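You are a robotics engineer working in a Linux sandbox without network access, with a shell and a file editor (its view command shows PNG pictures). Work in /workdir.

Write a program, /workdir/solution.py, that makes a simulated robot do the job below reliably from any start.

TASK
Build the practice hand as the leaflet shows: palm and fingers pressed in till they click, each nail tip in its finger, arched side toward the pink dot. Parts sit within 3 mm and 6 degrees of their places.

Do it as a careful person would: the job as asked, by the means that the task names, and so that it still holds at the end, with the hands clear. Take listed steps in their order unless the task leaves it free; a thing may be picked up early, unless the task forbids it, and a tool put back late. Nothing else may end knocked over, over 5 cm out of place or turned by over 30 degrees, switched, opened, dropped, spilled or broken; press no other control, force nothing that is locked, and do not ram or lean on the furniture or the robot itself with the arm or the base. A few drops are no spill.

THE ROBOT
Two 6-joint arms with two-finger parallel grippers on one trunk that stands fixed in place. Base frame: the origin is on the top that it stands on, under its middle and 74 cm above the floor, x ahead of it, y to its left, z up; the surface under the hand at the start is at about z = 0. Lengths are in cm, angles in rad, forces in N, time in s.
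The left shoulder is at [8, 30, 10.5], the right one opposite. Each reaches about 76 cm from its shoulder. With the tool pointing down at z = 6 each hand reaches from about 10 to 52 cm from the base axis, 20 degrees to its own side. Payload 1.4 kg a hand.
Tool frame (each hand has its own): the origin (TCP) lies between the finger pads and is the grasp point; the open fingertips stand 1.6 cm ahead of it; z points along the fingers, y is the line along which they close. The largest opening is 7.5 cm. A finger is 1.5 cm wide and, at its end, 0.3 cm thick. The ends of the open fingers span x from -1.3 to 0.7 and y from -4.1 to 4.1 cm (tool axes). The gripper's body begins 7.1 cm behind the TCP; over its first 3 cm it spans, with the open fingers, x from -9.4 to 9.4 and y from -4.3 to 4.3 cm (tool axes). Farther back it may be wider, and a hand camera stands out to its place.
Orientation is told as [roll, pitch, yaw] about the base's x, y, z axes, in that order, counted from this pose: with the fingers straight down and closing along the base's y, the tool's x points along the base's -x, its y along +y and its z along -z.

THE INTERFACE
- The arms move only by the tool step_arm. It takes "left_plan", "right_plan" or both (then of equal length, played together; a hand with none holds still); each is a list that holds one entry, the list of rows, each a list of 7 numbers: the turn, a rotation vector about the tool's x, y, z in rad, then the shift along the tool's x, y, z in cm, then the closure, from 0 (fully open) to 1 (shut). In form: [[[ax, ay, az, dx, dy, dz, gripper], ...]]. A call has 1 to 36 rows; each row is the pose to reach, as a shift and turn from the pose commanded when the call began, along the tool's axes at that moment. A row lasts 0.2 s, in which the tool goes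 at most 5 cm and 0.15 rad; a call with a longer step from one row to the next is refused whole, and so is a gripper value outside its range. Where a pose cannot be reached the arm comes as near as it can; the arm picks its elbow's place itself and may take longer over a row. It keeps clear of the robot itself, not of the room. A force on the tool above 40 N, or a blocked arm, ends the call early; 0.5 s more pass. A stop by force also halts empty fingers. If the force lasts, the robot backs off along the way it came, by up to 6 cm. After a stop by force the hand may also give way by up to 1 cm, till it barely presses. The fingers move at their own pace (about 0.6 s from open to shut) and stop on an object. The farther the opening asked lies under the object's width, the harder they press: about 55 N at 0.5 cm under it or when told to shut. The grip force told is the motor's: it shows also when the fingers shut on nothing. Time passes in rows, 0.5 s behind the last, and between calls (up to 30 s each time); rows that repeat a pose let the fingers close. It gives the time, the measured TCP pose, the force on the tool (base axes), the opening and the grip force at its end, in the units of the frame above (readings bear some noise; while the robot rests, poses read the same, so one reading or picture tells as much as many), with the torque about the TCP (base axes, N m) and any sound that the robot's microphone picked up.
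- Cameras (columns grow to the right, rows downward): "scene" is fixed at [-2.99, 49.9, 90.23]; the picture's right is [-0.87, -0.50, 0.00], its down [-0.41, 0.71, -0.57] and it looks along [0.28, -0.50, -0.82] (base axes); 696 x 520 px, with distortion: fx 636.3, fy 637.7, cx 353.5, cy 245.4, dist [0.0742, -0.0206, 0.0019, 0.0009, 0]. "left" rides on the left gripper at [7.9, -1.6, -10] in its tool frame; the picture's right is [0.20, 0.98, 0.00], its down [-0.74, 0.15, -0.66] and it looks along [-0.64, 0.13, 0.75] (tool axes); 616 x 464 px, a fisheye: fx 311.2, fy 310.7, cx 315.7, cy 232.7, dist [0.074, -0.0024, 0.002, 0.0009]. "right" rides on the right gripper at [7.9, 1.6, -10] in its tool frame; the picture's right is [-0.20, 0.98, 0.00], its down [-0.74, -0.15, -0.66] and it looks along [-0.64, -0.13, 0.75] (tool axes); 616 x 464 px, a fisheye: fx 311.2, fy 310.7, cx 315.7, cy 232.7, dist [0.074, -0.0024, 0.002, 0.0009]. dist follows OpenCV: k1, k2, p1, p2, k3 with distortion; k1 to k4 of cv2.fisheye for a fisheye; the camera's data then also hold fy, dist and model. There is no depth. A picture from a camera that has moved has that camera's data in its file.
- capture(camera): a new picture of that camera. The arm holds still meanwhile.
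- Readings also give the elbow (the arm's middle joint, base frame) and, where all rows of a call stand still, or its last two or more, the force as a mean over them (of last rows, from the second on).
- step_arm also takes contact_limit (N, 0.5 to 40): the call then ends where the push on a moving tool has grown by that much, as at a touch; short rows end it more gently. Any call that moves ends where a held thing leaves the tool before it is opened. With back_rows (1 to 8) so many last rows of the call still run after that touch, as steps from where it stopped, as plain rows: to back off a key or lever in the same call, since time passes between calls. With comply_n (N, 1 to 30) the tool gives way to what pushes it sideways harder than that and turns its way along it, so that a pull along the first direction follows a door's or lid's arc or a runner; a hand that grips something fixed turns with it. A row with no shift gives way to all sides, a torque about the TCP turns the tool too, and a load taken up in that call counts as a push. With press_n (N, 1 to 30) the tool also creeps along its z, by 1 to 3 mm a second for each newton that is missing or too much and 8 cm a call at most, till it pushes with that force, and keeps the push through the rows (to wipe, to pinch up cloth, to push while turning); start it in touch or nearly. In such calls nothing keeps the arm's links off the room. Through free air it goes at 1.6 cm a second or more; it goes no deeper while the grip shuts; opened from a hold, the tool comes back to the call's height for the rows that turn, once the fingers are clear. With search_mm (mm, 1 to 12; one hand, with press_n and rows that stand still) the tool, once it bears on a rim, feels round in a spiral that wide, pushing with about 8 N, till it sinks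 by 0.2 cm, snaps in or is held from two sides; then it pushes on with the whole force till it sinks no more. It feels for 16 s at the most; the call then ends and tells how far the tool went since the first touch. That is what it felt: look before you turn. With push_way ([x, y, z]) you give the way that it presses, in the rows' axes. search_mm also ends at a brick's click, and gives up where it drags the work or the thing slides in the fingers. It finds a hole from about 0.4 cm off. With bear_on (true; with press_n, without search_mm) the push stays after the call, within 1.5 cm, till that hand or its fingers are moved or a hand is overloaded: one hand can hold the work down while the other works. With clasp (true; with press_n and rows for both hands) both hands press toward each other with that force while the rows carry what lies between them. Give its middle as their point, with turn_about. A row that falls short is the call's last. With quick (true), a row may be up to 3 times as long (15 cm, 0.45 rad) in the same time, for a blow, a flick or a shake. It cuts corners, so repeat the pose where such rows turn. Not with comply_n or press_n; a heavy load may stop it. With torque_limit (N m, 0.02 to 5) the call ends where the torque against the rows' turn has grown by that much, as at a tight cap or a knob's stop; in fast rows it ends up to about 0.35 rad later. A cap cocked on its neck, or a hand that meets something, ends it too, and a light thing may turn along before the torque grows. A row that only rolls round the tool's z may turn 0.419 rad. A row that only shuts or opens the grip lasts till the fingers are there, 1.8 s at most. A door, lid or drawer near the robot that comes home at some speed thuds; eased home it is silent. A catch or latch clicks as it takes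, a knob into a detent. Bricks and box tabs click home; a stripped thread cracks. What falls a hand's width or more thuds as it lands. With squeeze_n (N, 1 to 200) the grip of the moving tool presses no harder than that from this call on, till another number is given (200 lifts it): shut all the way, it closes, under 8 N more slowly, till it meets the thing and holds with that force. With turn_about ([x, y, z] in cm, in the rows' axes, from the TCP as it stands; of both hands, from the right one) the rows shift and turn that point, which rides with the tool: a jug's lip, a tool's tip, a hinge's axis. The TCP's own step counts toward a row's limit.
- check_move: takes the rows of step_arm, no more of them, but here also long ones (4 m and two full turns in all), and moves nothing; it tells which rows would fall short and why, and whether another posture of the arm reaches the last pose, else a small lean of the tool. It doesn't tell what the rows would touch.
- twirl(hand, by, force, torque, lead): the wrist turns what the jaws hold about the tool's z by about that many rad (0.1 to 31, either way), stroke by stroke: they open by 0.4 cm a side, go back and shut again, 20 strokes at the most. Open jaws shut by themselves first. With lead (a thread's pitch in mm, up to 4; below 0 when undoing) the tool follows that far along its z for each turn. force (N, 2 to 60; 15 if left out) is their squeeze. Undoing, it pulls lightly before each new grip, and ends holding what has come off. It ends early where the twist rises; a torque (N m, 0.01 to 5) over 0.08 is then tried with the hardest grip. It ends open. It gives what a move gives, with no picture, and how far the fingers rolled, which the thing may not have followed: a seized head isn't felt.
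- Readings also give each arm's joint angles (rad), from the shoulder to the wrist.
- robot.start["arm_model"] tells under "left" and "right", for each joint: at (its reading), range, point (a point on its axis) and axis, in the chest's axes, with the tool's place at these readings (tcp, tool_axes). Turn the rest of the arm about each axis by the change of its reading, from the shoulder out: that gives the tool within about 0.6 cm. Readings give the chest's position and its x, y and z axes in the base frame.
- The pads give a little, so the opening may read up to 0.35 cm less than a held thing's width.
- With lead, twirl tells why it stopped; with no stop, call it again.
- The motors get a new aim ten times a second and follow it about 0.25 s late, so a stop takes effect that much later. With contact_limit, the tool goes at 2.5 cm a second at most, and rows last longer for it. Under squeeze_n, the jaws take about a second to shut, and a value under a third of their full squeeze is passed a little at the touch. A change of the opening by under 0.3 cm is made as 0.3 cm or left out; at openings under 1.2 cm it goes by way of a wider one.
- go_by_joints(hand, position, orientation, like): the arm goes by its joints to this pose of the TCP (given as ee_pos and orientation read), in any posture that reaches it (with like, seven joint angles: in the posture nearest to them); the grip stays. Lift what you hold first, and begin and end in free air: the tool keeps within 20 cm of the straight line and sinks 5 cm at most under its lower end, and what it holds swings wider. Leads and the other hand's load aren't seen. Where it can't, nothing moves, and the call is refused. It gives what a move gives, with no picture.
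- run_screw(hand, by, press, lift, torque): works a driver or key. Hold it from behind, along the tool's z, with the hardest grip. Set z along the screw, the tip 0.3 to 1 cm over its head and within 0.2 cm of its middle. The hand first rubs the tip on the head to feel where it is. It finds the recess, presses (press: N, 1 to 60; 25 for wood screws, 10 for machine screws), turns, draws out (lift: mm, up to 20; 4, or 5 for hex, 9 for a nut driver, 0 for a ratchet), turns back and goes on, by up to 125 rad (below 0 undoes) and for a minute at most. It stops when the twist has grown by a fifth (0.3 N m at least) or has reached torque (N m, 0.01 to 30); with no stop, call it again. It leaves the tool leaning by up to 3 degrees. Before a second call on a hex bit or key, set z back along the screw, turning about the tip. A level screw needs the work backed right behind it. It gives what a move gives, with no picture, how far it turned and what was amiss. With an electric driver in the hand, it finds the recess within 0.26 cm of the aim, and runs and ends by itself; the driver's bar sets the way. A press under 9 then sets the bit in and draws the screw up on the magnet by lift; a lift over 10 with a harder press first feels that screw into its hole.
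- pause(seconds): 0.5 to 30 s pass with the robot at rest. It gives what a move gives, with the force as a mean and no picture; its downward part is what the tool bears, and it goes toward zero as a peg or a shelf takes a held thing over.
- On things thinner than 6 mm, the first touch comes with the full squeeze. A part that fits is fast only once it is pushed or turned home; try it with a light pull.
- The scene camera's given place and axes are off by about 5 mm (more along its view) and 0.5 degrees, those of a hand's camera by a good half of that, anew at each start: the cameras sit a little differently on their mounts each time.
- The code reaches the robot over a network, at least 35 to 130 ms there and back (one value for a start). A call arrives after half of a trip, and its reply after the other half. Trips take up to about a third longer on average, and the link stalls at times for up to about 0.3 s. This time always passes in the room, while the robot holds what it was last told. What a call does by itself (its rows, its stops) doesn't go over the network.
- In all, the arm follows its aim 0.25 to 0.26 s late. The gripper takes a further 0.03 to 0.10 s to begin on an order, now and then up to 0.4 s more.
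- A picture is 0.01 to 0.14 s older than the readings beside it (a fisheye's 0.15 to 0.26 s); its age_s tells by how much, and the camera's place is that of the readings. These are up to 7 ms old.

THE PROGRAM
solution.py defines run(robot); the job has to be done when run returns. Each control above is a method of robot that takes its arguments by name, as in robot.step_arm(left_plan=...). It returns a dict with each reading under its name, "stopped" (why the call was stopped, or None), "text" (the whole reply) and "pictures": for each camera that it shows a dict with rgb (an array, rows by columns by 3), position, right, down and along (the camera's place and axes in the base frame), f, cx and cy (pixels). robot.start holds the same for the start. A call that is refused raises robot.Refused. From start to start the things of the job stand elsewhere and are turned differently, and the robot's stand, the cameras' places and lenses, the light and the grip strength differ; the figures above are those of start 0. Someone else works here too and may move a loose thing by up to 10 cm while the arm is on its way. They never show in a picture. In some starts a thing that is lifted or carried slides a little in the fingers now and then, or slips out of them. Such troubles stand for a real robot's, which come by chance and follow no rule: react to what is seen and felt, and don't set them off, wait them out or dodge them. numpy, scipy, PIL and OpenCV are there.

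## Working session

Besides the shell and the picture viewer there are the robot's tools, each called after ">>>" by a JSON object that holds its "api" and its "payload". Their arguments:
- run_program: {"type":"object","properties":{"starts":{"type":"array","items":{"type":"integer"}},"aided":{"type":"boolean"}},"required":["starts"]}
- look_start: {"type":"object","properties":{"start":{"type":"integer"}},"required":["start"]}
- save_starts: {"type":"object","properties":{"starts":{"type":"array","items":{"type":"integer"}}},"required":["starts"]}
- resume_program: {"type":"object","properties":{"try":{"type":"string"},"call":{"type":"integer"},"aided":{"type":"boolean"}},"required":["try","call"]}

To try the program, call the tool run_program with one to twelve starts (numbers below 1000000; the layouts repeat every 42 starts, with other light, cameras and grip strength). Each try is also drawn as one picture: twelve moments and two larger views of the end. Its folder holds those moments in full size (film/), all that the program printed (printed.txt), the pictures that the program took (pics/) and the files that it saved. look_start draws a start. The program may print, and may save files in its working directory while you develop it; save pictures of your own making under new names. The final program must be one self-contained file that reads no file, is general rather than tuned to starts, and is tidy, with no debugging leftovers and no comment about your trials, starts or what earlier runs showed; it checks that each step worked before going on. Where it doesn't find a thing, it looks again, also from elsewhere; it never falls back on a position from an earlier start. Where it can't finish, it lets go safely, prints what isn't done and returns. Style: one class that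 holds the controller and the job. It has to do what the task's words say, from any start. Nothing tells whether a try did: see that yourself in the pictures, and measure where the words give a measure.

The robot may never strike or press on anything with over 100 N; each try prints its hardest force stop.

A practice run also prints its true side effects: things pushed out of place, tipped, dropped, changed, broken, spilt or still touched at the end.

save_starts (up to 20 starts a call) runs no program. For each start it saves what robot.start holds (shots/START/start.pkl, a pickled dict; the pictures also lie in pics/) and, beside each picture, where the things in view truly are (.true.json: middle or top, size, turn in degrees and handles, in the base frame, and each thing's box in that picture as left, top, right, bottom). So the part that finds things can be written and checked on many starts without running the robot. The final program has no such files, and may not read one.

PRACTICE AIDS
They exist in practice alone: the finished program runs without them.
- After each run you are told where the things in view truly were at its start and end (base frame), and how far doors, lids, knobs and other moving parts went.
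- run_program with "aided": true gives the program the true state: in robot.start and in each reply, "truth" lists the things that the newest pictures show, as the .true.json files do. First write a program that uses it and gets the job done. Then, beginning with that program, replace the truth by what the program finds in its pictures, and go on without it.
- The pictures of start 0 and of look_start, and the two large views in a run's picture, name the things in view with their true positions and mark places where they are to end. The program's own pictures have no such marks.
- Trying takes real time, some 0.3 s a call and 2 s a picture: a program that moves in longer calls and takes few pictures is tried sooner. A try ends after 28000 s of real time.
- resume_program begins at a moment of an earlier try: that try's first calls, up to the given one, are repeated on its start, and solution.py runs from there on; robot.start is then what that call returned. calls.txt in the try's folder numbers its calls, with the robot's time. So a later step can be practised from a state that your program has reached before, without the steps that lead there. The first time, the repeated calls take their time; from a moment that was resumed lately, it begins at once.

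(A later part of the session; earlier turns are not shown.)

```bash
cd /workdir/dev; cat p10_geometry.py p20_shapes.py p22_space.py
```

```text
import re
from types import SimpleNamespace

import cv2
import numpy as np
from scipy.spatial.distance import cdist
from scipy.spatial.transform import Rotation

# ---------------------------------------------------------------- geometry
# Lengths are in cm. Poses are 4 x 4 matrices; most helpers take stacks of them.


def turn(axis, angle):
    """Rotation about the x, y or z axis (0, 1 or 2)."""
    angle = np.asarray(angle, float)
    i, j = (axis + 1) % 3, (axis + 2) % 3
    R = np.zeros(angle.shape + (3, 3))
    R[..., axis, axis] = 1
    R[..., i, i] = R[..., j, j] = np.cos(angle)
    R[..., j, i] = np.sin(angle)
    R[..., i, j] = -np.sin(angle)
    return R


def rx(angle):
    return turn(0, angle)


def ry(angle):
    return turn(1, angle)


def rz(angle):
    return turn(2, angle)


def rexp(vector):
    return Rotation.from_rotvec(vector).as_matrix()


def rlog(R):
    return Rotation.from_matrix(R).as_rotvec()


def pose(R=None, p=(0, 0, 0)):
    R = np.eye(3) if R is None else np.asarray(R)
    p = np.asarray(p, float)
    T = np.zeros(np.broadcast_shapes(R.shape[:-2], p.shape[:-1]) + (4, 4))
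    T[..., :3, :3], T[..., :3, 3], T[..., 3, 3] = R, p, 1
    return T


def shift(x, y, z):
    return pose(None, (x, y, z))


def inv(T):
    R = np.swapaxes(T[..., :3, :3], -1, -2)
    return pose(R, -(R @ T[..., :3, 3:])[..., 0])


def app(T, points):
    """Points (one, or rows of them) carried by a pose or by a stack of poses."""
    points = np.asarray(points, float)
    if points.ndim == 1:
        return T[..., :3, :3] @ points + T[..., :3, 3]
    return points @ np.swapaxes(T[..., :3, :3], -1, -2) + T[..., None, :3, 3]


def twist(T):
    return np.concatenate([T[..., :3, 3], rlog(T[..., :3, :3])], -1)


def nudge(x):
    return pose(rexp(x[..., 3:]), x[..., :3])


def adjoint(T):
    """Carries a small motion (shift, turn) from the frame T into its parent frame."""
    R = T[:3, :3]
    return np.block([[R, np.cross(T[:3, 3], R.T).T], [np.zeros((3, 3)), R]])


def norm(v):
    return np.linalg.norm(v, axis=-1)


def unit(v):
    v = np.asarray(v, float)
    return v / (norm(v)[..., None] + 1e-12)


def wrap(angle):
    return (angle + np.pi) % (2 * np.pi) - np.pi


def grid(*axes):
    """Every combination of the given values, as one flat array for each axis."""
    return [a.ravel() for a in np.meshgrid(*axes, indexing="ij")]


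# ---------------------------------------------------------------- the arms
# Joints here: base yaw, shoulder, elbow, wrist pitch, wrist yaw, wrist roll.

SIDE = {"left": 1, "right": -1}
OTHER = {"left": "right", "right": "left"}
LOW = np.array([-2.5, -1.53, 0.55, -1.53, -1.53, -2.05])
HIGH = np.array([2.5, 2.05, 3.05, 1.53, 1.53, 2.05])
STIFFNESS = np.array([80.0, 80, 80, 10, 10, 10])  # N m / rad
FLANGE = np.array([[0.0, 0, 1], [0, 1, 0], [-1, 0, 0]])
DOWN = np.diag([-1.0, 1, -1])
WRIST_TO_TCP = np.array([4.4, 0, 16.63])
FULL_OPENING = 7.5


def shoulder(hand):
    return np.array([6, 30 * SIDE[hand], 10.5])


def chain(hand, q):
    """The tool's pose, and a point and the axis of each joint."""
    q = np.moveaxis(np.asarray(q, float), -1, 0)
    R1 = rz(q[0])
    base = shoulder(hand) + 0 * R1[..., 0]
    upper = base + 2 * R1[..., 0]
    elbow = upper + 26.4 * (R1 @ ry(q[1]))[..., 2]
    pitch = elbow + R1 @ ry(q[1] + q[2] - np.pi / 2) @ [24.5, 0, 6]
    R4 = R1 @ ry(q[1] + q[2] + q[3] - np.pi / 2)
    wrist = pitch + 7.4 * R4[..., 0]
    R = R4 @ rz(q[4]) @ rx(q[5]) @ FLANGE
    points = np.stack([base, upper, elbow, pitch, wrist, wrist], -2)
    axes = np.stack([R1[..., 2], R1[..., 1], R1[..., 1], R1[..., 1], R4[..., 2], R[..., 2]], -2)
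    return pose(R, wrist + R @ WRIST_TO_TCP), points, axes


def fk(hand, q):
    return chain(hand, q)[0]


def jacobian(hand, q, point):
    """Speed of a point on the tool and the tool's spin, for each joint (6 x 6)."""
    _, points, axes = chain(hand, q)
    return np.vstack([np.cross(axes, point - points).T, axes.T])


def ik(hand, T):
    """Joint angles for a tool pose; out of reach, the elbow lies beyond its range."""
    R = T[..., :3, :3]
    w = np.moveaxis(T[..., :3, 3] - R @ WRIST_TO_TCP - shoulder(hand), -1, 0)
    yaw = np.arctan2(w[1], w[0])
    M = rz(-yaw) @ R @ FLANGE.T
    slope = np.arctan2(-M[..., 2, 0], M[..., 0, 0])
    x, z = np.hypot(w[0], w[1]) - 2 - 7.4 * np.cos(slope), w[2] + 7.4 * np.sin(slope)
    fore = np.hypot(24.5, 6)
    c = (x * x + z * z - 26.4 ** 2 - fore ** 2) / (2 * 26.4 * fore)
    bend = np.arccos(np.clip(c, -1, 1))
    q2 = np.arctan2(x, z) - np.arctan2(fore * np.sin(bend), 26.4 + fore * np.cos(bend))
    q3 = bend + np.arctan2(6, 24.5)
    return np.stack([yaw, q2, q3, wrap(slope + np.pi / 2 - q2 - q3),
                     np.arcsin(np.clip(M[..., 1, 0], -1, 1)), np.arctan2(-M[..., 1, 2], M[..., 1, 1])], -1)


def margin(q):
    """How far the joints stay from their ends (rad)."""
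    return np.minimum(q - LOW, HIGH - q).min(-1)


def weight_torque(hand, q):
    """Rough torque of the arm's own weight on each joint (N m)."""
    T, p, axes = chain(hand, q)
    z = T[..., :3, 2]
    links = [((p[..., 1, :] + p[..., 2, :]) / 2, 1.3), ((p[..., 2, :] + p[..., 3, :]) / 2, 0.9),
             (p[..., 4, :], 0.45), (p[..., 4, :] + 3 * z, 0.35), (p[..., 4, :] + 9 * z, 0.6)]
    torque = 0
    for last, (centre, mass) in enumerate(links, 1):
        moment = np.cross(centre[..., None, :] - p, [0, 0, -0.0981 * mass])
        torque = torque + (moment * axes).sum(-1) * (np.arange(6) <= last)
    return torque


def nominal_mount(hand):
    """A hand camera's pose in its tool frame."""
    s = SIDE[hand]
    axes = [[0.2034 * s, 0.9791, 0], [-0.738, 0.1533 * s, -0.6572], [-0.6435, 0.1337 * s, 0.7537]]
    return pose(rexp(rlog(np.transpose(axes))), [7.9, -1.62 * s, -10])


# ---------------------------------------------------------------- cameras


def project(pic, points):
    """Pixels of points that are given in the camera's frame."""
    d, (x, y, z) = pic["dist"], np.moveaxis(np.asarray(points, float), -1, 0)
    if pic["model"] == "fisheye":
        r = np.hypot(x, y) + 1e-9
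        t = np.arctan2(r, z)
        s = t * t
        k = t * (1 + s * (d[0] + s * (d[1] + s * (d[2] + s * d[3])))) / r
        u, v = x * k, y * k
    else:
        a, b = x / np.maximum(z, 0.1), y / np.maximum(z, 0.1)
        s = np.minimum(a * a + b * b, 2)
        k = 1 + s * (d[0] + s * (d[1] + s * d[4]))
        u = a * k + 2 * d[2] * a * b + d[3] * (s + 2 * a * a)
        v = b * k + 2 * d[3] * a * b + d[2] * (s + 2 * b * b)
    return np.stack([u * pic["f"] + pic["cx"], v * pic["fy"] + pic["cy"]], -1)


def rays(pic, pixels):
    """Unit rays through pixels, in the camera's frame."""
    d, (u, v) = pic["dist"], np.moveaxis(np.asarray(pixels, float), -1, 0)
    a, b = (u - pic["cx"]) / pic["f"], (v - pic["cy"]) / pic["fy"]
    if pic["model"] == "fisheye":
        t = r = np.hypot(a, b) + 1e-12
        for _ in range(8):
            s = t * t
            t = r / (1 + s * (d[0] + s * (d[1] + s * (d[2] + s * d[3]))))
        return np.stack([a / r * np.sin(t), b / r * np.sin(t), np.cos(t)], -1)
    x, y = a, b
    for _ in range(6):
        s = x * x + y * y
        k = 1 + s * (d[0] + s * (d[1] + s * d[4]))
        x, y = ((a - 2 * d[2] * x * y - d[3] * (s + 2 * x * x)) / k,
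                (b - 2 * d[3] * x * y - d[2] * (s + 2 * y * y)) / k)
    return unit(np.stack([x, y, np.ones_like(x)], -1))


def in_picture(pic, pixels, border=4):
    height, width = pic["rgb"].shape[:2]
    inside = (pixels > border).all(-1) & (pixels < [width - 1 - border, height - 1 - border]).all(-1)
    if pic["model"] == "fisheye":
        inside &= norm(pixels - [pic["cx"], pic["cy"]]) < 1.15 * pic["f"] - border
    return inside



# ---------------------------------------------------------------- surfaces
# Tones are log colour ratios (red to green, yellow to blue), with grey at zero.

(GREY, TABLE, SKIN, WOOD, GOLD, PINK, RED, PURPLE, YELLOW, TEAL, BLUE), UNSEEN = range(11), -1
TONES = np.array([[0, 0], [-0.13, 0.01], [0.29, 0.31], [0.22, 0.45], [0.27, 0.85], [0.9, 0.1],
                  [1.1, 0.75], [0.36, -0.44], [0.13, 1.1], [-0.6, -0.28], [-0.31, -0.7]])


def surface(corners, faces, tone, crease=0.7):
    """Triangles with their normals and edges; an edge is sharp where it bends by over `crease`."""
    corners, faces = np.asarray(corners, float), np.asarray(faces)
    a, b, c = np.moveaxis(corners[faces], 1, 0)
    normals = unit(np.cross(b - a, c - a))
    edges = np.sort(np.stack([faces, np.roll(faces, -1, 1)], -1).reshape(-1, 2), 1)
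    keys = edges @ [len(corners), 1]
    first = np.unique(keys, return_index=True)[1]
    last = len(keys) - 1 - np.unique(keys[::-1], return_index=True)[1]
    sharp = (first == last) | ((normals[first // 3] * normals[last // 3]).sum(1) < np.cos(crease))
    return SimpleNamespace(corners=corners, faces=faces, normals=normals, edges=edges[first],
                           sides=np.c_[first, last] // 3, sharp=sharp, tones=np.full(len(first), tone))


def loft(rings, tone, crease=0.7):
    """A closed skin over a row of rings."""
    rings = np.asarray(rings, float)
    m, n = rings.shape[:2]
    k, l = np.arange(n), (np.arange(n) + 1) % n
    i, j = ((np.arange(m - 1)[:, None] * n + x).ravel() for x in (k, l))
    cap, top = np.full(n, m * n), (m - 1) * n
    faces = np.vstack([np.c_[i, j, j + n], np.c_[i, j + n, i + n], np.c_[cap, l, k], np.c_[cap + 1, k + top, l + top]])
    corners = np.vstack([rings.reshape(-1, 3), rings[0].mean(0), rings[-1].mean(0)])
    return surface(corners, faces if np.linalg.det(corners[faces]).sum() > 0 else faces[:, ::-1], tone, crease)


def patch(ring, tone, up=True):
    """A mark or the mouth of a hole, seen from one side only."""
    k = np.arange(len(ring))
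    faces = np.c_[np.full(len(k), len(k)), k, np.roll(k, -1)]
    return surface(np.vstack([ring, np.mean(ring, 0)]), faces if up else faces[:, ::-1], tone)


def oval(a, b, z, x=0.0, y=0.0, count=32, power=2.0):
    t = np.arange(count) * 2 * np.pi / count
    r = (abs(np.cos(t)) ** power + abs(np.sin(t)) ** power) ** (-1 / power)
    return np.c_[x + a * r * np.cos(t), y + b * r * np.sin(t), np.full(count, float(z))]


def rect(a, b, z, x=0.0, y=0.0):
    return np.array([[x + a, y + b, z], [x - a, y + b, z], [x - a, y - b, z], [x + a, y - b, z]], float)


def rounded(a, b, radius, z):
    ring = oval(radius, radius, z, count=12)
    corners = rect(a - radius, b - radius, 0)
    return np.vstack([corner + ring[np.arange(3 * k, 3 * k + 4) % 12] for k, corner in enumerate(corners)])


def join(*meshes):
    corners = np.cumsum([0] + [len(m.corners) for m in meshes])
    faces = np.cumsum([0] + [len(m.faces) for m in meshes])
    starts = {"faces": corners, "edges": corners, "sides": faces}
    return SimpleNamespace(**{
        key: np.concatenate([vars(m)[key] + starts[key][k] if key in starts else vars(m)[key]
                             for k, m in enumerate(meshes)]) for key in vars(meshes[0])})


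def moved(mesh, T):
    return SimpleNamespace(**dict(vars(mesh), corners=app(T, mesh.corners), normals=mesh.normals @ T[:3, :3].T))


def jaw_mesh(side):
    levels = ((1.463, -0.586, -0.015, 0.269), (-1.194, -2.93, 0.103, 0.75), (-5.0, -6.284, 0.273, 2.344),
              (-7.0, -8.3, 0.35, 2.8))
    mesh = loft([[[0.69, side * inner, z], [0.69, side * outer, z], [x, side * (inner + 0.3), z], [x, side * inner, z]]
                 for z, x, inner, outer in levels], GREY, np.pi)
    mesh.tones[mesh.corners[mesh.edges, 2].min(1) < -5.01] = UNSEEN
    return mesh


JAWS = {side: jaw_mesh(side) for side in (-1, 1)}
GRIPPER_BODY = loft([rect(5, 5.5, -6.1, -4), rect(5, 5.5, -12, -4)], UNSEEN)


def gripper_mesh(opening):
    return join(*[moved(JAWS[side], shift(0, side * opening / 2, 0)) for side in JAWS], GRIPPER_BODY)

# ---------------------------------------------------------------- free space
# The robot and what it holds are balls (rows of x, y, z, radius); the room is prisms.


def prism(half, centre=(0, 0, 0), radius=0.0, R=None):
    """A box whose upright edges are rounded."""
    return SimpleNamespace(T=pose(R, centre), half=np.array(half, float), radius=radius)


def placed(prisms, T):
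    return [SimpleNamespace(T=T @ s.T, half=s.half, radius=s.radius) for s in prisms]


def distance(solid, points):
    p = abs((points - solid.T[:3, 3]) @ solid.T[:3, :3]) - solid.half
    x, y, z = p[..., 0] + solid.radius, p[..., 1] + solid.radius, p[..., 2]
    flat = np.hypot(np.maximum(x, 0), np.maximum(y, 0)) + np.minimum(np.maximum(x, y), 0) - solid.radius
    return np.hypot(np.maximum(flat, 0), np.maximum(z, 0)) + np.minimum(np.maximum(flat, z), 0)


def filled(prisms):
    """Balls that roughly fill the given prisms."""
    balls = []
    for s in prisms:
        r = s.half.min()
        axes = [np.linspace(r - h, h - r, 1 + int(np.ceil(1.5 * (h - r) / max(r, 0.4)))) for h in s.half]
        points = app(s.T, np.stack(grid(*axes), -1))
        balls.append(np.c_[points, np.maximum(-distance(s, points), 0.1)])
    return np.vstack(balls)


def carried(T, balls):
    points = app(T, balls[:, :3])
    return np.concatenate([points, np.broadcast_to(balls[:, 3:], points.shape[:-1] + (1,))], -1)


def jaw_balls(opening):
    balls = []
    for z, low, inner, outer, count in ((1.3, -0.7, 0, 0.3, 3), (0.5, -1.45, 0, 0.45, 3),
                                        (-0.4, -2.2, 0.05, 0.6, 4), (-1.4, -3.1, 0.1, 0.85, 4),
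                                        (-2.8, -4.3, 0.2, 1.4, 4), (-4.4, -5.8, 0.25, 2.1, 4),
                                        (-6.4, -8.8, 0.3, 2.8, 4)):
        r = (outer - inner) / 2
        balls += [[x, side * (opening / 2 + inner + r), z, r]
                  for x in np.linspace(low + r, 0.7 - r, count) for side in (-1, 1)]
    return np.array(balls)


def gripper_balls(hand, opening):
    body = [[x, y, -8.7, 2.4] for x in (-7, -4.3, -1.4) for y in (-3, 0, 3)]
    motor = [[-4.4, 0, -12.5, 3.6], [-4.4, 0, -16.6, 3.8]]
    camera = [[x, -0.2 * x * SIDE[hand], z, r] for x, z, r in ((1, -14, 1.5), (4.5, -12.7, 1.5), (8.2, -10.9, 2))]
    return np.vstack([jaw_balls(opening), body, motor, camera])


def link_balls(hand, q):
    _, p, axes = chain(hand, q)
    upper, elbow, pitch, wrist = (p[..., k, :] for k in (1, 2, 3, 4))
    along = unit(pitch - elbow)
    crook = elbow + 1.4 * along + 5.8 * np.cross(along, axes[..., 2, :])
    centres = ([upper + (elbow - upper) * t for t in (0, 0.2, 0.4, 0.6, 0.8, 1)]
               + [crook + (pitch - crook) * t for t in (0.05, 0.25, 0.45, 0.65, 0.83, 1)]
               + [wrist + 5.5 * axes[..., 4, :], (pitch + wrist) / 2 + 4 * axes[..., 4, :]])
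    radii = [5.5, 4.5, 4, 4, 4.5, 5.2, 4.5, 4, 3.6, 3.6, 3.8, 4.2, 4, 3.2]
    centres = np.stack(centres, -2)
    return np.concatenate([centres, np.broadcast_to(np.c_[radii], centres.shape[:-1] + (1,))], -1)


def gap_to_prisms(balls, prisms, far=6.0):
    """The least gap for each set of balls, told exactly where it is under `far`."""
    flat = balls.reshape(-1, 4)
    gaps = np.full(len(flat), far)
    low = flat[:, 2] - flat[:, 3]
    for s in prisms:
        extent = abs(s.T[:3, :3]) @ s.half + far
        k = np.flatnonzero(low < s.T[2, 3] + extent[2])
        k = k[(abs(flat[k, :2] - s.T[:2, 3]) - flat[k, 3:] < extent[:2]).all(1)]
        gaps[k] = np.minimum(gaps[k], distance(s, flat[k, :3]) - flat[k, 3])
    return gaps.reshape(balls.shape[:-1]).min(-1)


def gap_to_balls(balls, others, far=6.0):
    flat = balls.reshape(-1, 4)
    gaps = np.full(len(flat), far)
    for ball in others:
        k = np.flatnonzero(abs(flat[:, 1] - ball[1]) - flat[:, 3] < ball[3] + far)
        gaps[k] = np.minimum(gaps[k], norm(flat[k, :3] - ball[:3]) - flat[k, 3] - ball[3])
    return gaps.reshape(balls.shape[:-1]).min(-1)


def gap_to_table(balls):
    return (balls[..., 2] - balls[..., 3]).min(-1)


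FIXTURES = [prism((5.5, 5.5, 4.5), (0, 0, 4.5), 5.5),
            prism((2.5, 2.5, 50), (-15, 0, 53), 2.5, ry(-0.31)),
            prism((4, 10.5, 0.3), (6, 30, 0.3)), prism((4, 10.5, 0.3), (6, -30, 0.3)),
            prism((100, 10, 100), (40, -63, 50)), prism((10, 100, 100), (88, 0, 50))]


LOW_THINGS, LEAFLET_ZONE = prism((30, 60, 5), (46, 0, 5)), prism((20, 60, 15), (66, 0, 6), 0, ry(0.47))
CORNER_WALLS = [prism((10, 100, 100), rz(yaw) @ [74, 0, 50], 0, rz(yaw)) for yaw in (-np.pi / 4, np.pi / 4)]
BACK_WALL = prism((100, 10, 100), (0, 52, 50))  # as seen from the stand
OPEN_TABLE = np.array([33.0, 0, 0])
NOBODY = np.zeros((0, 4))
JAW_BALLS = len(jaw_balls(0))


def between(a, b, step=0.05):
    """Joint angles along the straight way from a to b, without a."""
    count = max(int(np.ceil(abs(b - a).max() / step)), 1)
    return a + (b - a) * np.arange(1, count + 1)[:, None] / count


def find_route(start, goal, room, likely, rng, wanted=2.3):
    """Corners of a way through joint space; room(q) tells the gap that postures leave."""
    ends = np.array([start, goal])
    at_ends = np.minimum(room(ends), wanted) - 0.25

    def free(a, b):
        q = between(a, b, 0.04)
        need = np.minimum(at_ends + 6 * abs(q[:, None] - ends).max(-1), wanted).min(-1)
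        return (room(q[::4]) >= need[::4]).all() and (room(q) >= need).all()

    if free(start, goal):
        return [goal]
    weights = np.array([1, 1, 1, 0.5, 0.5, 0.3])
    trees = [[(start, [])], [(goal, [])]]
    for attempt, spread in enumerate((0.0, 0.2, 0.35, 0.5, 0.7) + (0.15, 0.3, 0.5) * 4):
        seeds = np.array([q for q, _ in min(trees, key=len)]) if attempt > 4 else np.vstack([likely, ends, ends.mean(0)])
        vias = likely if spread == 0 else (
            seeds[rng.integers(len(seeds), size=150)] + rng.normal(0, spread, (150, 6)) * [0.6, 0.6, 0.6, 1, 1, 1])
        vias = np.clip(vias, LOW + 0.05, HIGH - 0.05)
        vias = vias[room(vias) >= wanted]
        for via in (vias if attempt > 4 else vias[np.argsort(norm((vias[:, None] - ends) * weights).sum(1))])[:16]:
            ways = []
            for tree in trees:
                near = sorted(tree[1:], key=lambda knot: norm((knot[0] - via) * weights))[:2]
                way = next((path + [via] for q, path in tree[:1] + near if free(q, via)), None)
                if way:
                    tree.append((via, way))
                    ways.append(way)
            if len(ways) == 2:
                return ways[0] + ways[1][-2::-1] + [goal]
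    return None
```

```bash
cd /workdir/dev; cat p25_parts.py p30_vision.py
```

```text
# ---------------------------------------------------------------- the parts
# A part's frame is the one it has in the built hand: z up from where it bears on the part below, -y
# toward the pink dot, the thumb at -x.

X, Y, Z = np.eye(3)
JAW_CORNERS = np.array([[0.69, 0, 1.46], [-0.59, 0, 1.46], [-2.93, 0, -1.19]])
DISC_TOP, POST_TOP, PEG, NAIL_BED, SLOT_Y, SLOT_DEPTH = 1.38, 7.5, 1.2, 1.4, -0.315, 0.9
HOVER = 0.5
NAIL_TONES = {"yellow": YELLOW, "teal": TEAL, "red": RED, "blue": BLUE, "purple": PURPLE}


def grips(point, down, closings, tilts, width, play, pad=0.85, reach=None, cost=0.0, squeeze=200):
    """Ways to hold a part.

    The jaws come along `down`, tilted about their closing line, and take the point `pad` ahead of the
    TCP. With `reach`, they go just that far beyond the point. They are opened by `play` more than `width`.
    """
    found, middle = [], np.array([0.05, 0, pad])
    for closing in closings:
        for tilt in np.radians(tilts):
            R = np.c_[np.cross(closing, down), closing, down] @ ry(tilt)
            ahead = ((JAW_CORNERS - middle) @ R.T @ down).max()
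            if reach is None or ahead < 1.35:
                at = point - R @ middle + (0 if reach is None else reach - ahead) * down
                found.append(SimpleNamespace(T=pose(R, at), width=width, opening=min(width + play, FULL_OPENING),
                                             point=np.array(point, float), cost=cost, squeeze=squeeze))
    return found


def pushes(point, along):
    """Ways to bring shut jaws just over a point, with a level edge of theirs that runs about `along`."""
    edges = [(rx(tilt), (0.05, 0.27 * np.sign(tilt), 1.46)) for tilt in np.radians(range(-50, 51, 10))]
    edges.append((ry(0.848), (-1.2, 0, 0.77)))
    found = []
    for yaw in np.radians(range(0, 360, 15)):
        for R, contact in edges:
            R = rz(yaw) @ DOWN @ R
            found.append(SimpleNamespace(T=pose(R, point + HOVER * Z - R @ contact), width=0.0, opening=0.0,
                                         point=np.array(point, float), cost=3 * (rz(yaw)[:, 1] @ along) ** 2))
    return found


def kind(mesh, prisms, tone=GREY, holds=(), rests=(np.eye(4),), turns=(np.eye(4),), top=(0, 0, 0), along=Y):
    """A shape with the ways to hold it, the ways it can lie on the table and the turns that leave it alike."""
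    return SimpleNamespace(mesh=mesh, prisms=prisms, balls=filled(prisms), tone=tone, holds=holds, rests=rests,
                           turns=turns, pushes=holds and pushes(top, along))


def stand_kind():
    disc = loft([oval(r, r, z, count=64) for r, z in ((6.2, 0), (6.2, 1.2), (6.05, 1.35))], GREY, np.pi)
    post = loft([rect(0.8, 0.5, 1.2), rect(0.8, 0.5, POST_TOP - 0.2), rect(0.6, 0.3, POST_TOP)], GREY, np.pi)
    return kind(join(disc, post, patch(oval(0.82, 0.82, 1.37, 0, -4.42), PINK)),
                [prism((6.2, 6.2, 0.68), (0, 0, 0.68), 6.2), prism((0.8, 0.5, 3.1), (0, 0, 4.4))])


def leaflet_kind():
    lean = rx(-0.47)
    return kind(moved(loft([rect(21, 0.1, 0), rect(21, 0.1, 29.7)], GREY), pose(lean)),
                [prism((21, 2, 14), lean @ [0, 1.8, 16], 0, lean), prism((21, 2, 2), (0, 2, 2)),
                 prism((21, 4, 12), (0, 16, 12))])


def rack_kind(a, b, top, hole, places):
    holes = [patch(rect(*hole, top + 0.01, x), WOOD) for x in places]
    return kind(join(loft([rounded(a, b, 0.4, 0), rounded(a, b, 0.4, top)], WOOD), *holes),
                [prism((a, b, top / 2), (0, 0, top / 2), 0.4)], WOOD)


def ring_kind(a, b, height, tone):
    mesh = join(loft([oval(a, b, 0, count=40), oval(a, b, height, count=40)], tone),
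                patch(rect(0.84, 0.54, height + 0.01), tone), patch(rect(0.84, 0.54, -0.01), tone, False))
    over = pose(rx(np.pi), (0, 0, height))
    holds = grips(0.3 * height * Z, -Z, (Y, -Y), range(-45, 46, 15), 2 * b, 2.0, reach=0.08)
    holds += [SimpleNamespace(**dict(vars(hold), T=over @ hold.T, point=app(over, hold.point))) for hold in holds]
    rests = [np.eye(4)]
    if height > 2:
        rests.append(pose(rx(np.pi / 2), (0, 0, b)))
        for side in (Y, -Y):
            holds += grips(height / 2 * Z + 1.2 * side, -side, (Z, -Z), (-30, 0, 30), height, 2.0, cost=1.0)
    return kind(mesh, [prism((a, b, height / 2), (0, 0, height / 2), b)], tone, holds, rests,
                [turned @ pose(rz(yaw)) for turned in (np.eye(4), over) for yaw in (0, np.pi)], (1.9, 0, height))


def palm_kind():
    body = ((0, 2.8, 2, 2), (0.8, 2.99, 1.935, 2.13), (1.8, 3.53, 1.845, 2.4), (3, 3.98, 1.78, 2.62),
            (4.2, 4.29, 1.675, 2.95), (5.5, 4.43, 1.58, 3.2), (6.8, 4.52, 1.465, 3.63), (8, 4.385, 1.105, 4))
    stub = ((0.55, -2.33, 0.6, 0.75), (1.3, -3.26, 1.41, 1.36), (2, -4.315, 1.36, 1.5), (2.7, -5.225, 1.385, 1.4),
            (3.4, -5.66, 1.3, 1.29), (4.2, -6, 1.125, 1.115))
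    mesh = join(loft([oval(a, b, z, power=power) for z, a, b, power in body], SKIN),
                loft([oval(a, b, z, x, count=20) for z, x, a, b in stub], SKIN, 1.0),
                *[patch(rect(0.477, 0.374, z + 0.01, x), SKIN) for x, z in ((-6, 4.2), (-3.3, 8), (-1.1, 8), (1.1, 8), (3.3, 8))],
                patch(rect(0.826, 0.526, -0.01), SKIN, False))
    prisms = [prism((3.2, 1.9, 1), (0, 0, 1), 1.8), prism((4.2, 1.75, 1.5), (0, 0, 3.5), 1.4),
              prism((4.5, 1.5, 1.5), (0, 0, 6.5), 0.9), prism((1, 1.4, 1.6), (-4.5, 0, 2.2), 0.9, ry(-0.9)),
              prism((1.2, 1.2, 0.6), (-5.9, 0, 3.6), 1.2)]
    holds = grips((0, 0, 6.2), -Z, (Y, -Y), range(-60, 61, 15), 3.0, 2.4, pad=0.3)
    inward, _, across = ry(0.2).T
    holds += grips((-5, 0, 4.9), inward, (across, -across), range(-90, 91, 10), 6.55, 1.0, 0.75, 0.7, squeeze=35)
    return kind(mesh, prisms, SKIN, holds, [pose(rx(side * 1.655), (0, 0, 2.02)) for side in (1, -1)] + [np.eye(4)],
                top=(0, 0, 8))


def digit_kind(length, lean=0.0):
    """A finger; the thumb's tip stands `lean` to the side of its peg."""
    ledge = length - NAIL_BED

    def bow(z):
        return lean * np.sin(np.pi / 2 * min(z / (0.8 * ledge), 1))

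    levels = ((0, 0.8), (0.017, 0.925), (0.22, 0.868), (0.44, 0.888), (0.555, 0.928), (0.68, 0.876), (0.85, 0.895), (1, 0.875))
    rings = [oval(r, r, share * ledge, bow(share * ledge), count=24) for share, r in levels]
    for z, r in ((0.01, 0.875), (0.42, 0.885), (0.77, 0.838), (1.09, 0.672), (1.3, 0.415), (1.4, 0.15)):
        rings.append(np.maximum(oval(r, r, ledge + z, lean, count=24), [-9, -0.115, 0]))
    peg = loft([rect(0.33, 0.24, -PEG), rect(0.45, 0.358, 0.13 - PEG), rect(0.45, 0.358, 0)], GREY, np.pi)
    mesh = join(loft(rings, SKIN, 0.95), peg, patch(rect(0.635, 0.19, ledge + 0.02, lean, SLOT_Y), SKIN))
    prisms = [prism((0.45, 0.36, 0.6), (0, 0, -0.6)), prism((0.9, 0.9, 1), (bow(1), 0, 1), 0.9),
              prism((0.9, 0.9, ledge / 2 - 1), (lean, 0, ledge / 2 + 1), 0.9),
              prism((0.7, 0.45, 0.6), (lean, 0.35, ledge + 0.6), 0.4)]
    around = rz(np.radians(range(0, 360, 15)))[:, :, 1]
    holds = []
    for pad, cost in ((0.5, 0.0), (1.0, 0.3)):
        holds += grips((lean, 0, ledge - 0.9), -Z, around, range(-90, 91, 15), 1.8, 1.5, pad, cost=cost)
    holds += grips((bow(1), 0, 1), Z, around, (-90, -75, -60, -45, 45, 60, 75, 90), 1.8, 1.5, 1.0, cost=0.6)
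    rolls = (0.18, np.pi - 0.18, np.pi / 2) if lean else np.arange(8) * np.pi / 4
    rests = [pose(rx(np.pi / 2 - (0.062 if lean else 0)) @ rz(roll), (0, 0, 0.92)) for roll in rolls]
    digit = kind(mesh, prisms, SKIN, holds, rests, top=(lean, 0.1, length))
    digit.slot = shift(lean, SLOT_Y, ledge - SLOT_DEPTH)
    return digit


def nail_kind(tone):
    u = np.linspace(-1, 1, 7)
    rings = [np.vstack([np.c_[half * u, arch * u * u - 0.16, z + 0 * u], np.c_[half * u, arch * u * u - 0.14, z + 0 * u][::-1]])
             for z, half, arch in ((0, 0.595, 0.3), (1.6, 0.585, 0.3), (2.3, 0.54, 0.3), (2.9, 0.465, 0.28), (3.52, 0.36, 0.23))]
    holds = grips((0, 0, 3.0), -Z, (Y, -Y), range(-90, 61, 5), 0.32, 1.3, reach=0.55)
    holds += grips((0, 0.1, 2.9), -Z, (X, -X), range(-90, 61, 10), 1.0, 0.9, reach=0.55, cost=3.0)
    holds += grips((0, 0, 0.5), Z, (Y, -Y), range(-60, 46, 15), 0.32, 1.3, reach=0.55, cost=1.0)
    for side in (Y, -Y):
        holds += grips((0, 0, 0.8), side, (X, -X), (0,), 1.2, 1.5, reach=0.08, cost=1.0)
    return kind(loft(rings, tone, 1.0), [prism((0.6, 0.16, 1.75), (0, 0, 1.75))], tone, holds,
                [pose(rx(side * np.pi / 2), (0, 0, 0.16)) for side in (1, -1)], top=(0, 0, 3.52))


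MEDIUM = digit_kind(7.1)
KINDS = {"stand": stand_kind(), "leaflet": leaflet_kind(),
         "finger rack": rack_kind(10.8, 2.4, 1.8, (0.52, 0.42), np.arange(-2, 3) * 4.2),
         "tip rack": rack_kind(8.8, 2.0, 1.33, (0.66, 0.22), np.arange(-2, 3) * 3.4),
         "cuff": ring_kind(3.18, 2.38, 1.0, GOLD), "wrist piece": ring_kind(2.82, 2.01, 3.0, SKIN), "palm": palm_kind(),
         "index finger": MEDIUM, "middle finger": digit_kind(8.2), "ring finger": MEDIUM,
         "thumb": digit_kind(5.6, -1.1), "short finger": digit_kind(5.6),
         **{colour + " nail": nail_kind(tone) for colour, tone in NAIL_TONES.items()}}


def seat(base, T, depth, clicks=False, lean=0.0):
    """Where a part goes on its base, how far it slides in, and how far it leans on a wall that guides it."""
    return SimpleNamespace(base=base, T=T, depth=depth, clicks=clicks, lean=lean)


def post_seat(z, clicks=False):
    return seat("stand", shift(0, 0, DISC_TOP + z), POST_TOP - DISC_TOP - z, clicks)


# The leaflet's steps; within a step the order is free.
STEPS = [{"cuff": post_seat(0)}, {"wrist piece": post_seat(1)}, {"palm": post_seat(4, True)},
         {name + " finger": seat("palm", shift(x, 0, 8), PEG, True)
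          for name, x in (("index", -3.3), ("middle", -1.1), ("ring", 1.1))},
         {"thumb": seat("palm", shift(-6, 0, 4.2), PEG, True), "short finger": seat("palm", shift(3.3, 0, 8), PEG, True)},
         {colour + " nail": seat(digit, KINDS[digit].slot, SLOT_DEPTH, lean=0.12)
          for colour, digit in (("red", "thumb"), ("purple", "index finger"), ("yellow", "middle finger"),
                                ("teal", "ring finger"), ("blue", "short finger"))}]
SEATS = {name: place for step in STEPS for name, place in step.items()}
RACKED = {**{name + " finger": ("finger rack", shift(x, 0, 1.8)) for name, x in (("index", -4.2), ("ring", 4.2), ("middle", 8.4))},
          **{colour + " nail": ("tip rack", shift(3.4 * (k - 2), 0, 0.42)) for k, colour in enumerate(NAIL_TONES)}}
IN_SEAT = [0.04, 0.04, 0.02, 0.02, 0.02, 0.03]

# ---------------------------------------------------------------- fitting shapes to pictures

OPPONENT = np.array([[0.3, 0.5, 0.2], [1.6, -1.6, 0], [0.5, 0.5, -1.0]], np.float32)


def chroma(rgb):
    r, g, b = np.moveaxis(np.log(np.maximum(rgb, 0) + 4), -1, 0)
    return np.stack([r - g, (r + g) / 2 - b], -1)


def likeness(rgb, tones):
    """How well colours go with tones, from 0 to 1; lenient, for light and shade."""
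    want = TONES[tones]
    return 1 / (1 + (norm(chroma(rgb) - want) / (0.13 + 0.35 * norm(want))) ** 4)


def sample(image, pixels):
    xy = np.asarray(pixels, np.float32)
    return cv2.remap(image, xy[..., 0], xy[..., 1], cv2.INTER_CUBIC, borderMode=cv2.BORDER_REPLICATE)


def subset(points, keep):
    return SimpleNamespace(**{key: value[keep] for key, value in vars(points).items()})


def outline(pic, mesh, T, gap):
    """Points, `gap` pixels apart, on the outline and the creases of a mesh at T in the camera's frame."""
    corners = app(T, mesh.corners)
    front = (((mesh.normals @ T[:3, :3].T) * corners[mesh.faces[:, 0]]).sum(1) < 0)[mesh.sides]
    rim = front[:, 0] != front[:, 1]
    edge = np.flatnonzero((rim | (mesh.sharp & front[:, 0])) & (mesh.tones != UNSEEN))
    ends = corners[mesh.edges[edge]]
    lengths = norm(np.diff(project(pic, ends), axis=1))[:, 0] * (ends[..., 2].min(1) > 1)
    marks = np.r_[0, np.cumsum(lengths)]
    gap = max(gap, marks[-1] / 450)
    at = np.arange(gap / 2, marks[-1], gap)
    k = np.searchsorted(marks, at) - 1
    share, edge, a, b = ((at - marks[k]) / lengths[k])[:, None], edge[k], ends[k, 0], ends[k, 1]
    point = a + (b - a) * share
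    pixel = project(pic, point)
    normal = unit(project(pic, point + 0.01 * unit(b - a)) - pixel)[:, ::-1] * [1, -1]
    face = corners[mesh.faces[np.where(front[edge, 0], *mesh.sides[edge].T)]].mean(1)
    normal *= -np.sign(((project(pic, point + 0.01 * unit(face - point)) - pixel) * normal).sum(1))[:, None]
    points = SimpleNamespace(point=point, local=app(inv(T), point), pixel=pixel, normal=normal, edge=edge,
                             share=share, tone=mesh.tones[edge], rim=rim[edge])
    return subset(points, in_picture(pic, pixel))


def depth(directions, mesh, T):
    """The distance along unit rays to a mesh; infinite where they miss it."""
    corners, result = app(T, mesh.corners), np.full(len(directions), np.inf)
    middle = (corners.max(0) + corners.min(0)) / 2
    beyond = middle @ middle - norm(corners - middle).max() ** 2
    near = np.flatnonzero(directions @ middle > np.sqrt(beyond)) if beyond > 0 else np.arange(len(directions))
    if len(near):
        normals, faces = mesh.normals @ T[:3, :3].T, corners[mesh.faces]
        offsets = (normals * faces[:, 0]).sum(1)
        normals, faces, offsets = normals[offsets < 0], faces[offsets < 0], offsets[offsets < 0]
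        walls, d = np.cross(faces, np.roll(faces, -1, 1)).astype(np.float32), directions[near].astype(np.float32)
        i, j = np.nonzero((d @ walls[:, 0].T <= 0) & (d @ walls[:, 1].T <= 0) & (d @ walls[:, 2].T <= 0))
        np.minimum.at(result, near[i], offsets[j] / np.minimum((d[i] * normals[j]).sum(1), -1e-9))
    return result


def behind_balls(points, balls):
    """Which points are hidden from the origin; both may come in stacks."""
    along = unit(points) @ np.swapaxes(balls[..., :3], -1, -2)
    clear = (norm(balls[..., :3]) ** 2 - balls[..., 3] ** 2)[..., None, :]
    return ((along > 0) & (along < norm(points)[..., None]) & (along ** 2 > clear)).any(-1)


def seen_outline(item, gap=3.0):
    """The outline of an item, without what other things hide or nearly hide."""
    pic = item.pic
    points = outline(pic, item.mesh, item.T, gap)
    if len(points.point):
        points = subset(points, depth(unit(points.point), item.mesh, item.T) > norm(points.point) - 0.1)
        points = subset(points, ~behind_balls(points.point, pic["balls"]))
    beside = rays(pic, np.vstack([points.pixel + side * points.normal for side in (-2.5, 2.5)]))
    nearest = np.full(len(beside), np.inf)
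    for other in pic["items"]:
        if other is not item:
            nearest = np.minimum(nearest, depth(beside, other.mesh, other.T))
    return subset(points, nearest.reshape(2, -1).min(0) > norm(points.point) - 0.3)


def edge_worth(points, inner, outer, contrast, plain):
    """How much steps of colour look like the edges that are expected at these points."""
    tone, rim = points.tone[:, None], points.rim[:, None]
    inside, outside = likeness(inner, tone), likeness(outer, tone)
    fits = np.where(rim, inside * (1 - 0.6 * outside * (tone != GREY)), np.maximum(inside, outside))
    return contrast ** 2 / (contrast ** 2 + plain ** 2) * (0.1 + 0.9 * fits)


def find_edges(pic, points, reach):
    """Adds to each point the four best steps of colour across its line: offsets in pixels, and worth."""
    steps = np.arange(-reach - 2, reach + 2.01, 0.5)
    line = points.pixel[:, None] + steps[:, None] * points.normal[:, None]
    along = (points.normal[:, ::-1] * [-1, 1])[:, None]
    profile = sum(sample(pic["soft"], line + k * along) for k in (-1, 0, 1)) / 3
    colours, at = profile @ OPPONENT.T, (steps[3:] + steps[:-3])[1:-1] / 2
    rise = norm(colours[:, 3:] - colours[:, :-3])
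    contrast = (rise / ((colours[:, 3:, 0] + colours[:, :-3, 0]) / 2 + 25))[:, 1:-1]
    contrast *= (rise[:, 1:-1] > rise[:, :-2]) & (rise[:, 1:-1] >= rise[:, 2:])
    i, k = np.arange(len(rise))[:, None], np.argsort(-contrast * np.exp(-0.5 * (at / reach) ** 2), axis=1)[:, :4]
    a, b, c = rise[i, k], rise[i, k + 1], rise[i, k + 2]
    points.offsets = at[k] + 0.25 * np.clip((a - c) / np.minimum(a - 2 * b + c, -1e-6), -2, 2)
    worth = edge_worth(points, profile[i, np.maximum(k - 2, 0)], profile[i, np.minimum(k + 7, len(steps) - 1)],
                       contrast[i, k], 0.05)
    points.worth = worth * np.sqrt(contrast[i, k] / (contrast[i, k].max(1, keepdims=True) + 1e-6))


def pixel_rates(pic, T, local):
    """Where points of a body appear, and how fast they move there with a small motion of the body."""
    point = app(T, local)
    pixel = project(pic, point)
    rates = np.stack([project(pic, point + 1e-3 * axis) - pixel for axis in T[:3, :3].T], -1) * 1e3
    return pixel, np.concatenate([rates, np.cross(local[:, None], rates)], -1)


def misfit(item, sigma):
    """For each point: how far off its edge lies, how sure that is, and the rates for the item's motion."""
    points = item.points
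    pixel, rates = pixel_rates(item.pic, item.T, points.local)
    offsets = points.offsets - ((pixel - points.pixel) * points.normal).sum(1)[:, None]
    odds = points.worth * np.exp(-0.5 * (offsets / sigma) ** 2)
    total = odds.sum(1)
    return ((odds ** 2 * offsets).sum(1) / ((odds ** 2).sum(1) + 1e-12), total / (total + 0.15),
            np.einsum("ni,nij->nj", points.normal, rates))


def best_shift(item, points, spread):
    """The shift in the picture, within a 2 x 2 covariance, that lays an outline best on edges."""
    reach = min(3 * np.sqrt(np.linalg.eigvalsh(spread)[1]), 60)
    step = max(1.5, reach / 16)
    shifts = np.stack(grid(*[np.arange(-(reach // step), reach // step + 1) * step] * 2), -1)
    far = ((shifts @ np.linalg.inv(spread)) * shifts).sum(1)
    shifts, far = shifts[far < 10], far[far < 10]
    points = subset(points, slice(None, None, 1 + len(points.point) // 100))
    inner, outer = (sample(item.pic["soft"], (points.pixel + side * points.normal)[:, None] + shifts)
                    for side in (-0.5 - step, 0.5 + step))
    contrast = norm((inner - outer) @ OPPONENT.T) / ((inner + outer) @ OPPONENT[0] / 2 + 25)
    return shifts[np.argmax(edge_worth(points, inner, outer, contrast, 0.12).mean(0) - 0.008 * far)]


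def fit_items(items, expected, spread):
    """Moves items onto the edges in their pictures.

    Their motions (six numbers each) are known beforehand as a mean and a covariance. Gives the
    fitted motions and the weight that the pictures lend them; each item gets a score from 0 to 1.
    """
    starts, motions, size = [item.T for item in items], np.zeros(len(expected)), len(expected)
    slots = [slice(k, k + 6) for k in range(0, size, 6)]

    def carry():
        for item, start, slot in zip(items, starts, slots):
            item.T = start @ nudge(motions[slot])

    unsure, reach = spread.copy(), 2.0
    for item, slot in zip(items, slots):
        points = seen_outline(item, 4.0)
        if len(points.point) < 12:
            continue
        rates = pixel_rates(item.pic, item.T, points.local)[1]
        mean = rates.mean(0)
        blur = mean @ unsure[slot, slot] @ mean.T + 0.5 * np.eye(2)
        if np.trace(blur) > 2.5 ** 2:
            gain = unsure[:, slot] @ mean.T @ np.linalg.inv(blur + np.eye(2))
            motions += gain @ best_shift(item, points, blur)
            unsure -= gain @ mean @ unsure[slot]
            carry()
        reach = max(reach, 2.5 * np.sqrt(np.einsum("nij,jk,nik->", rates, unsure[slot, slot], rates) / len(rates)))
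    for reach in [r for r in (12, 6) if r < 1.7 * reach] + [3, 2]:
        for item in items:
            item.points = seen_outline(item, 4.0 if reach > 2 else 2.5)
            if len(item.points.point):
                find_edges(item.pic, item.points, reach)
        for sigma in np.geomspace(reach / 2, max(reach / 6, 0.6), 4):
            weight, pull = np.zeros((size, size)), np.zeros(size)
            for item, slot in zip(items, slots):
                if len(item.points.point):
                    off, sure, rates = misfit(item, sigma)
                    rates = np.c_[rates, item.points.rim]
                    weighted = rates.T * sure / (1.5 * sigma) ** 2
                    H, b = weighted @ rates, weighted @ off
                    swell = H[:6, 6] / (H[6, 6] + 1 / 0.25 ** 2)
                    weight[slot, slot], pull[slot] = H[:6, :6] - np.outer(swell, H[6, :6]), b[:6] - swell * b[6]
            motions = expected + spread @ np.linalg.solve(np.eye(size) + weight @ spread,
                                                          pull + weight @ (motions - expected))
            carry()
    for item in items:
        item.count = len(item.points.point)
        item.score = misfit(item, 0.8)[1].mean() if item.count else 0.0
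    return motions, weight
```

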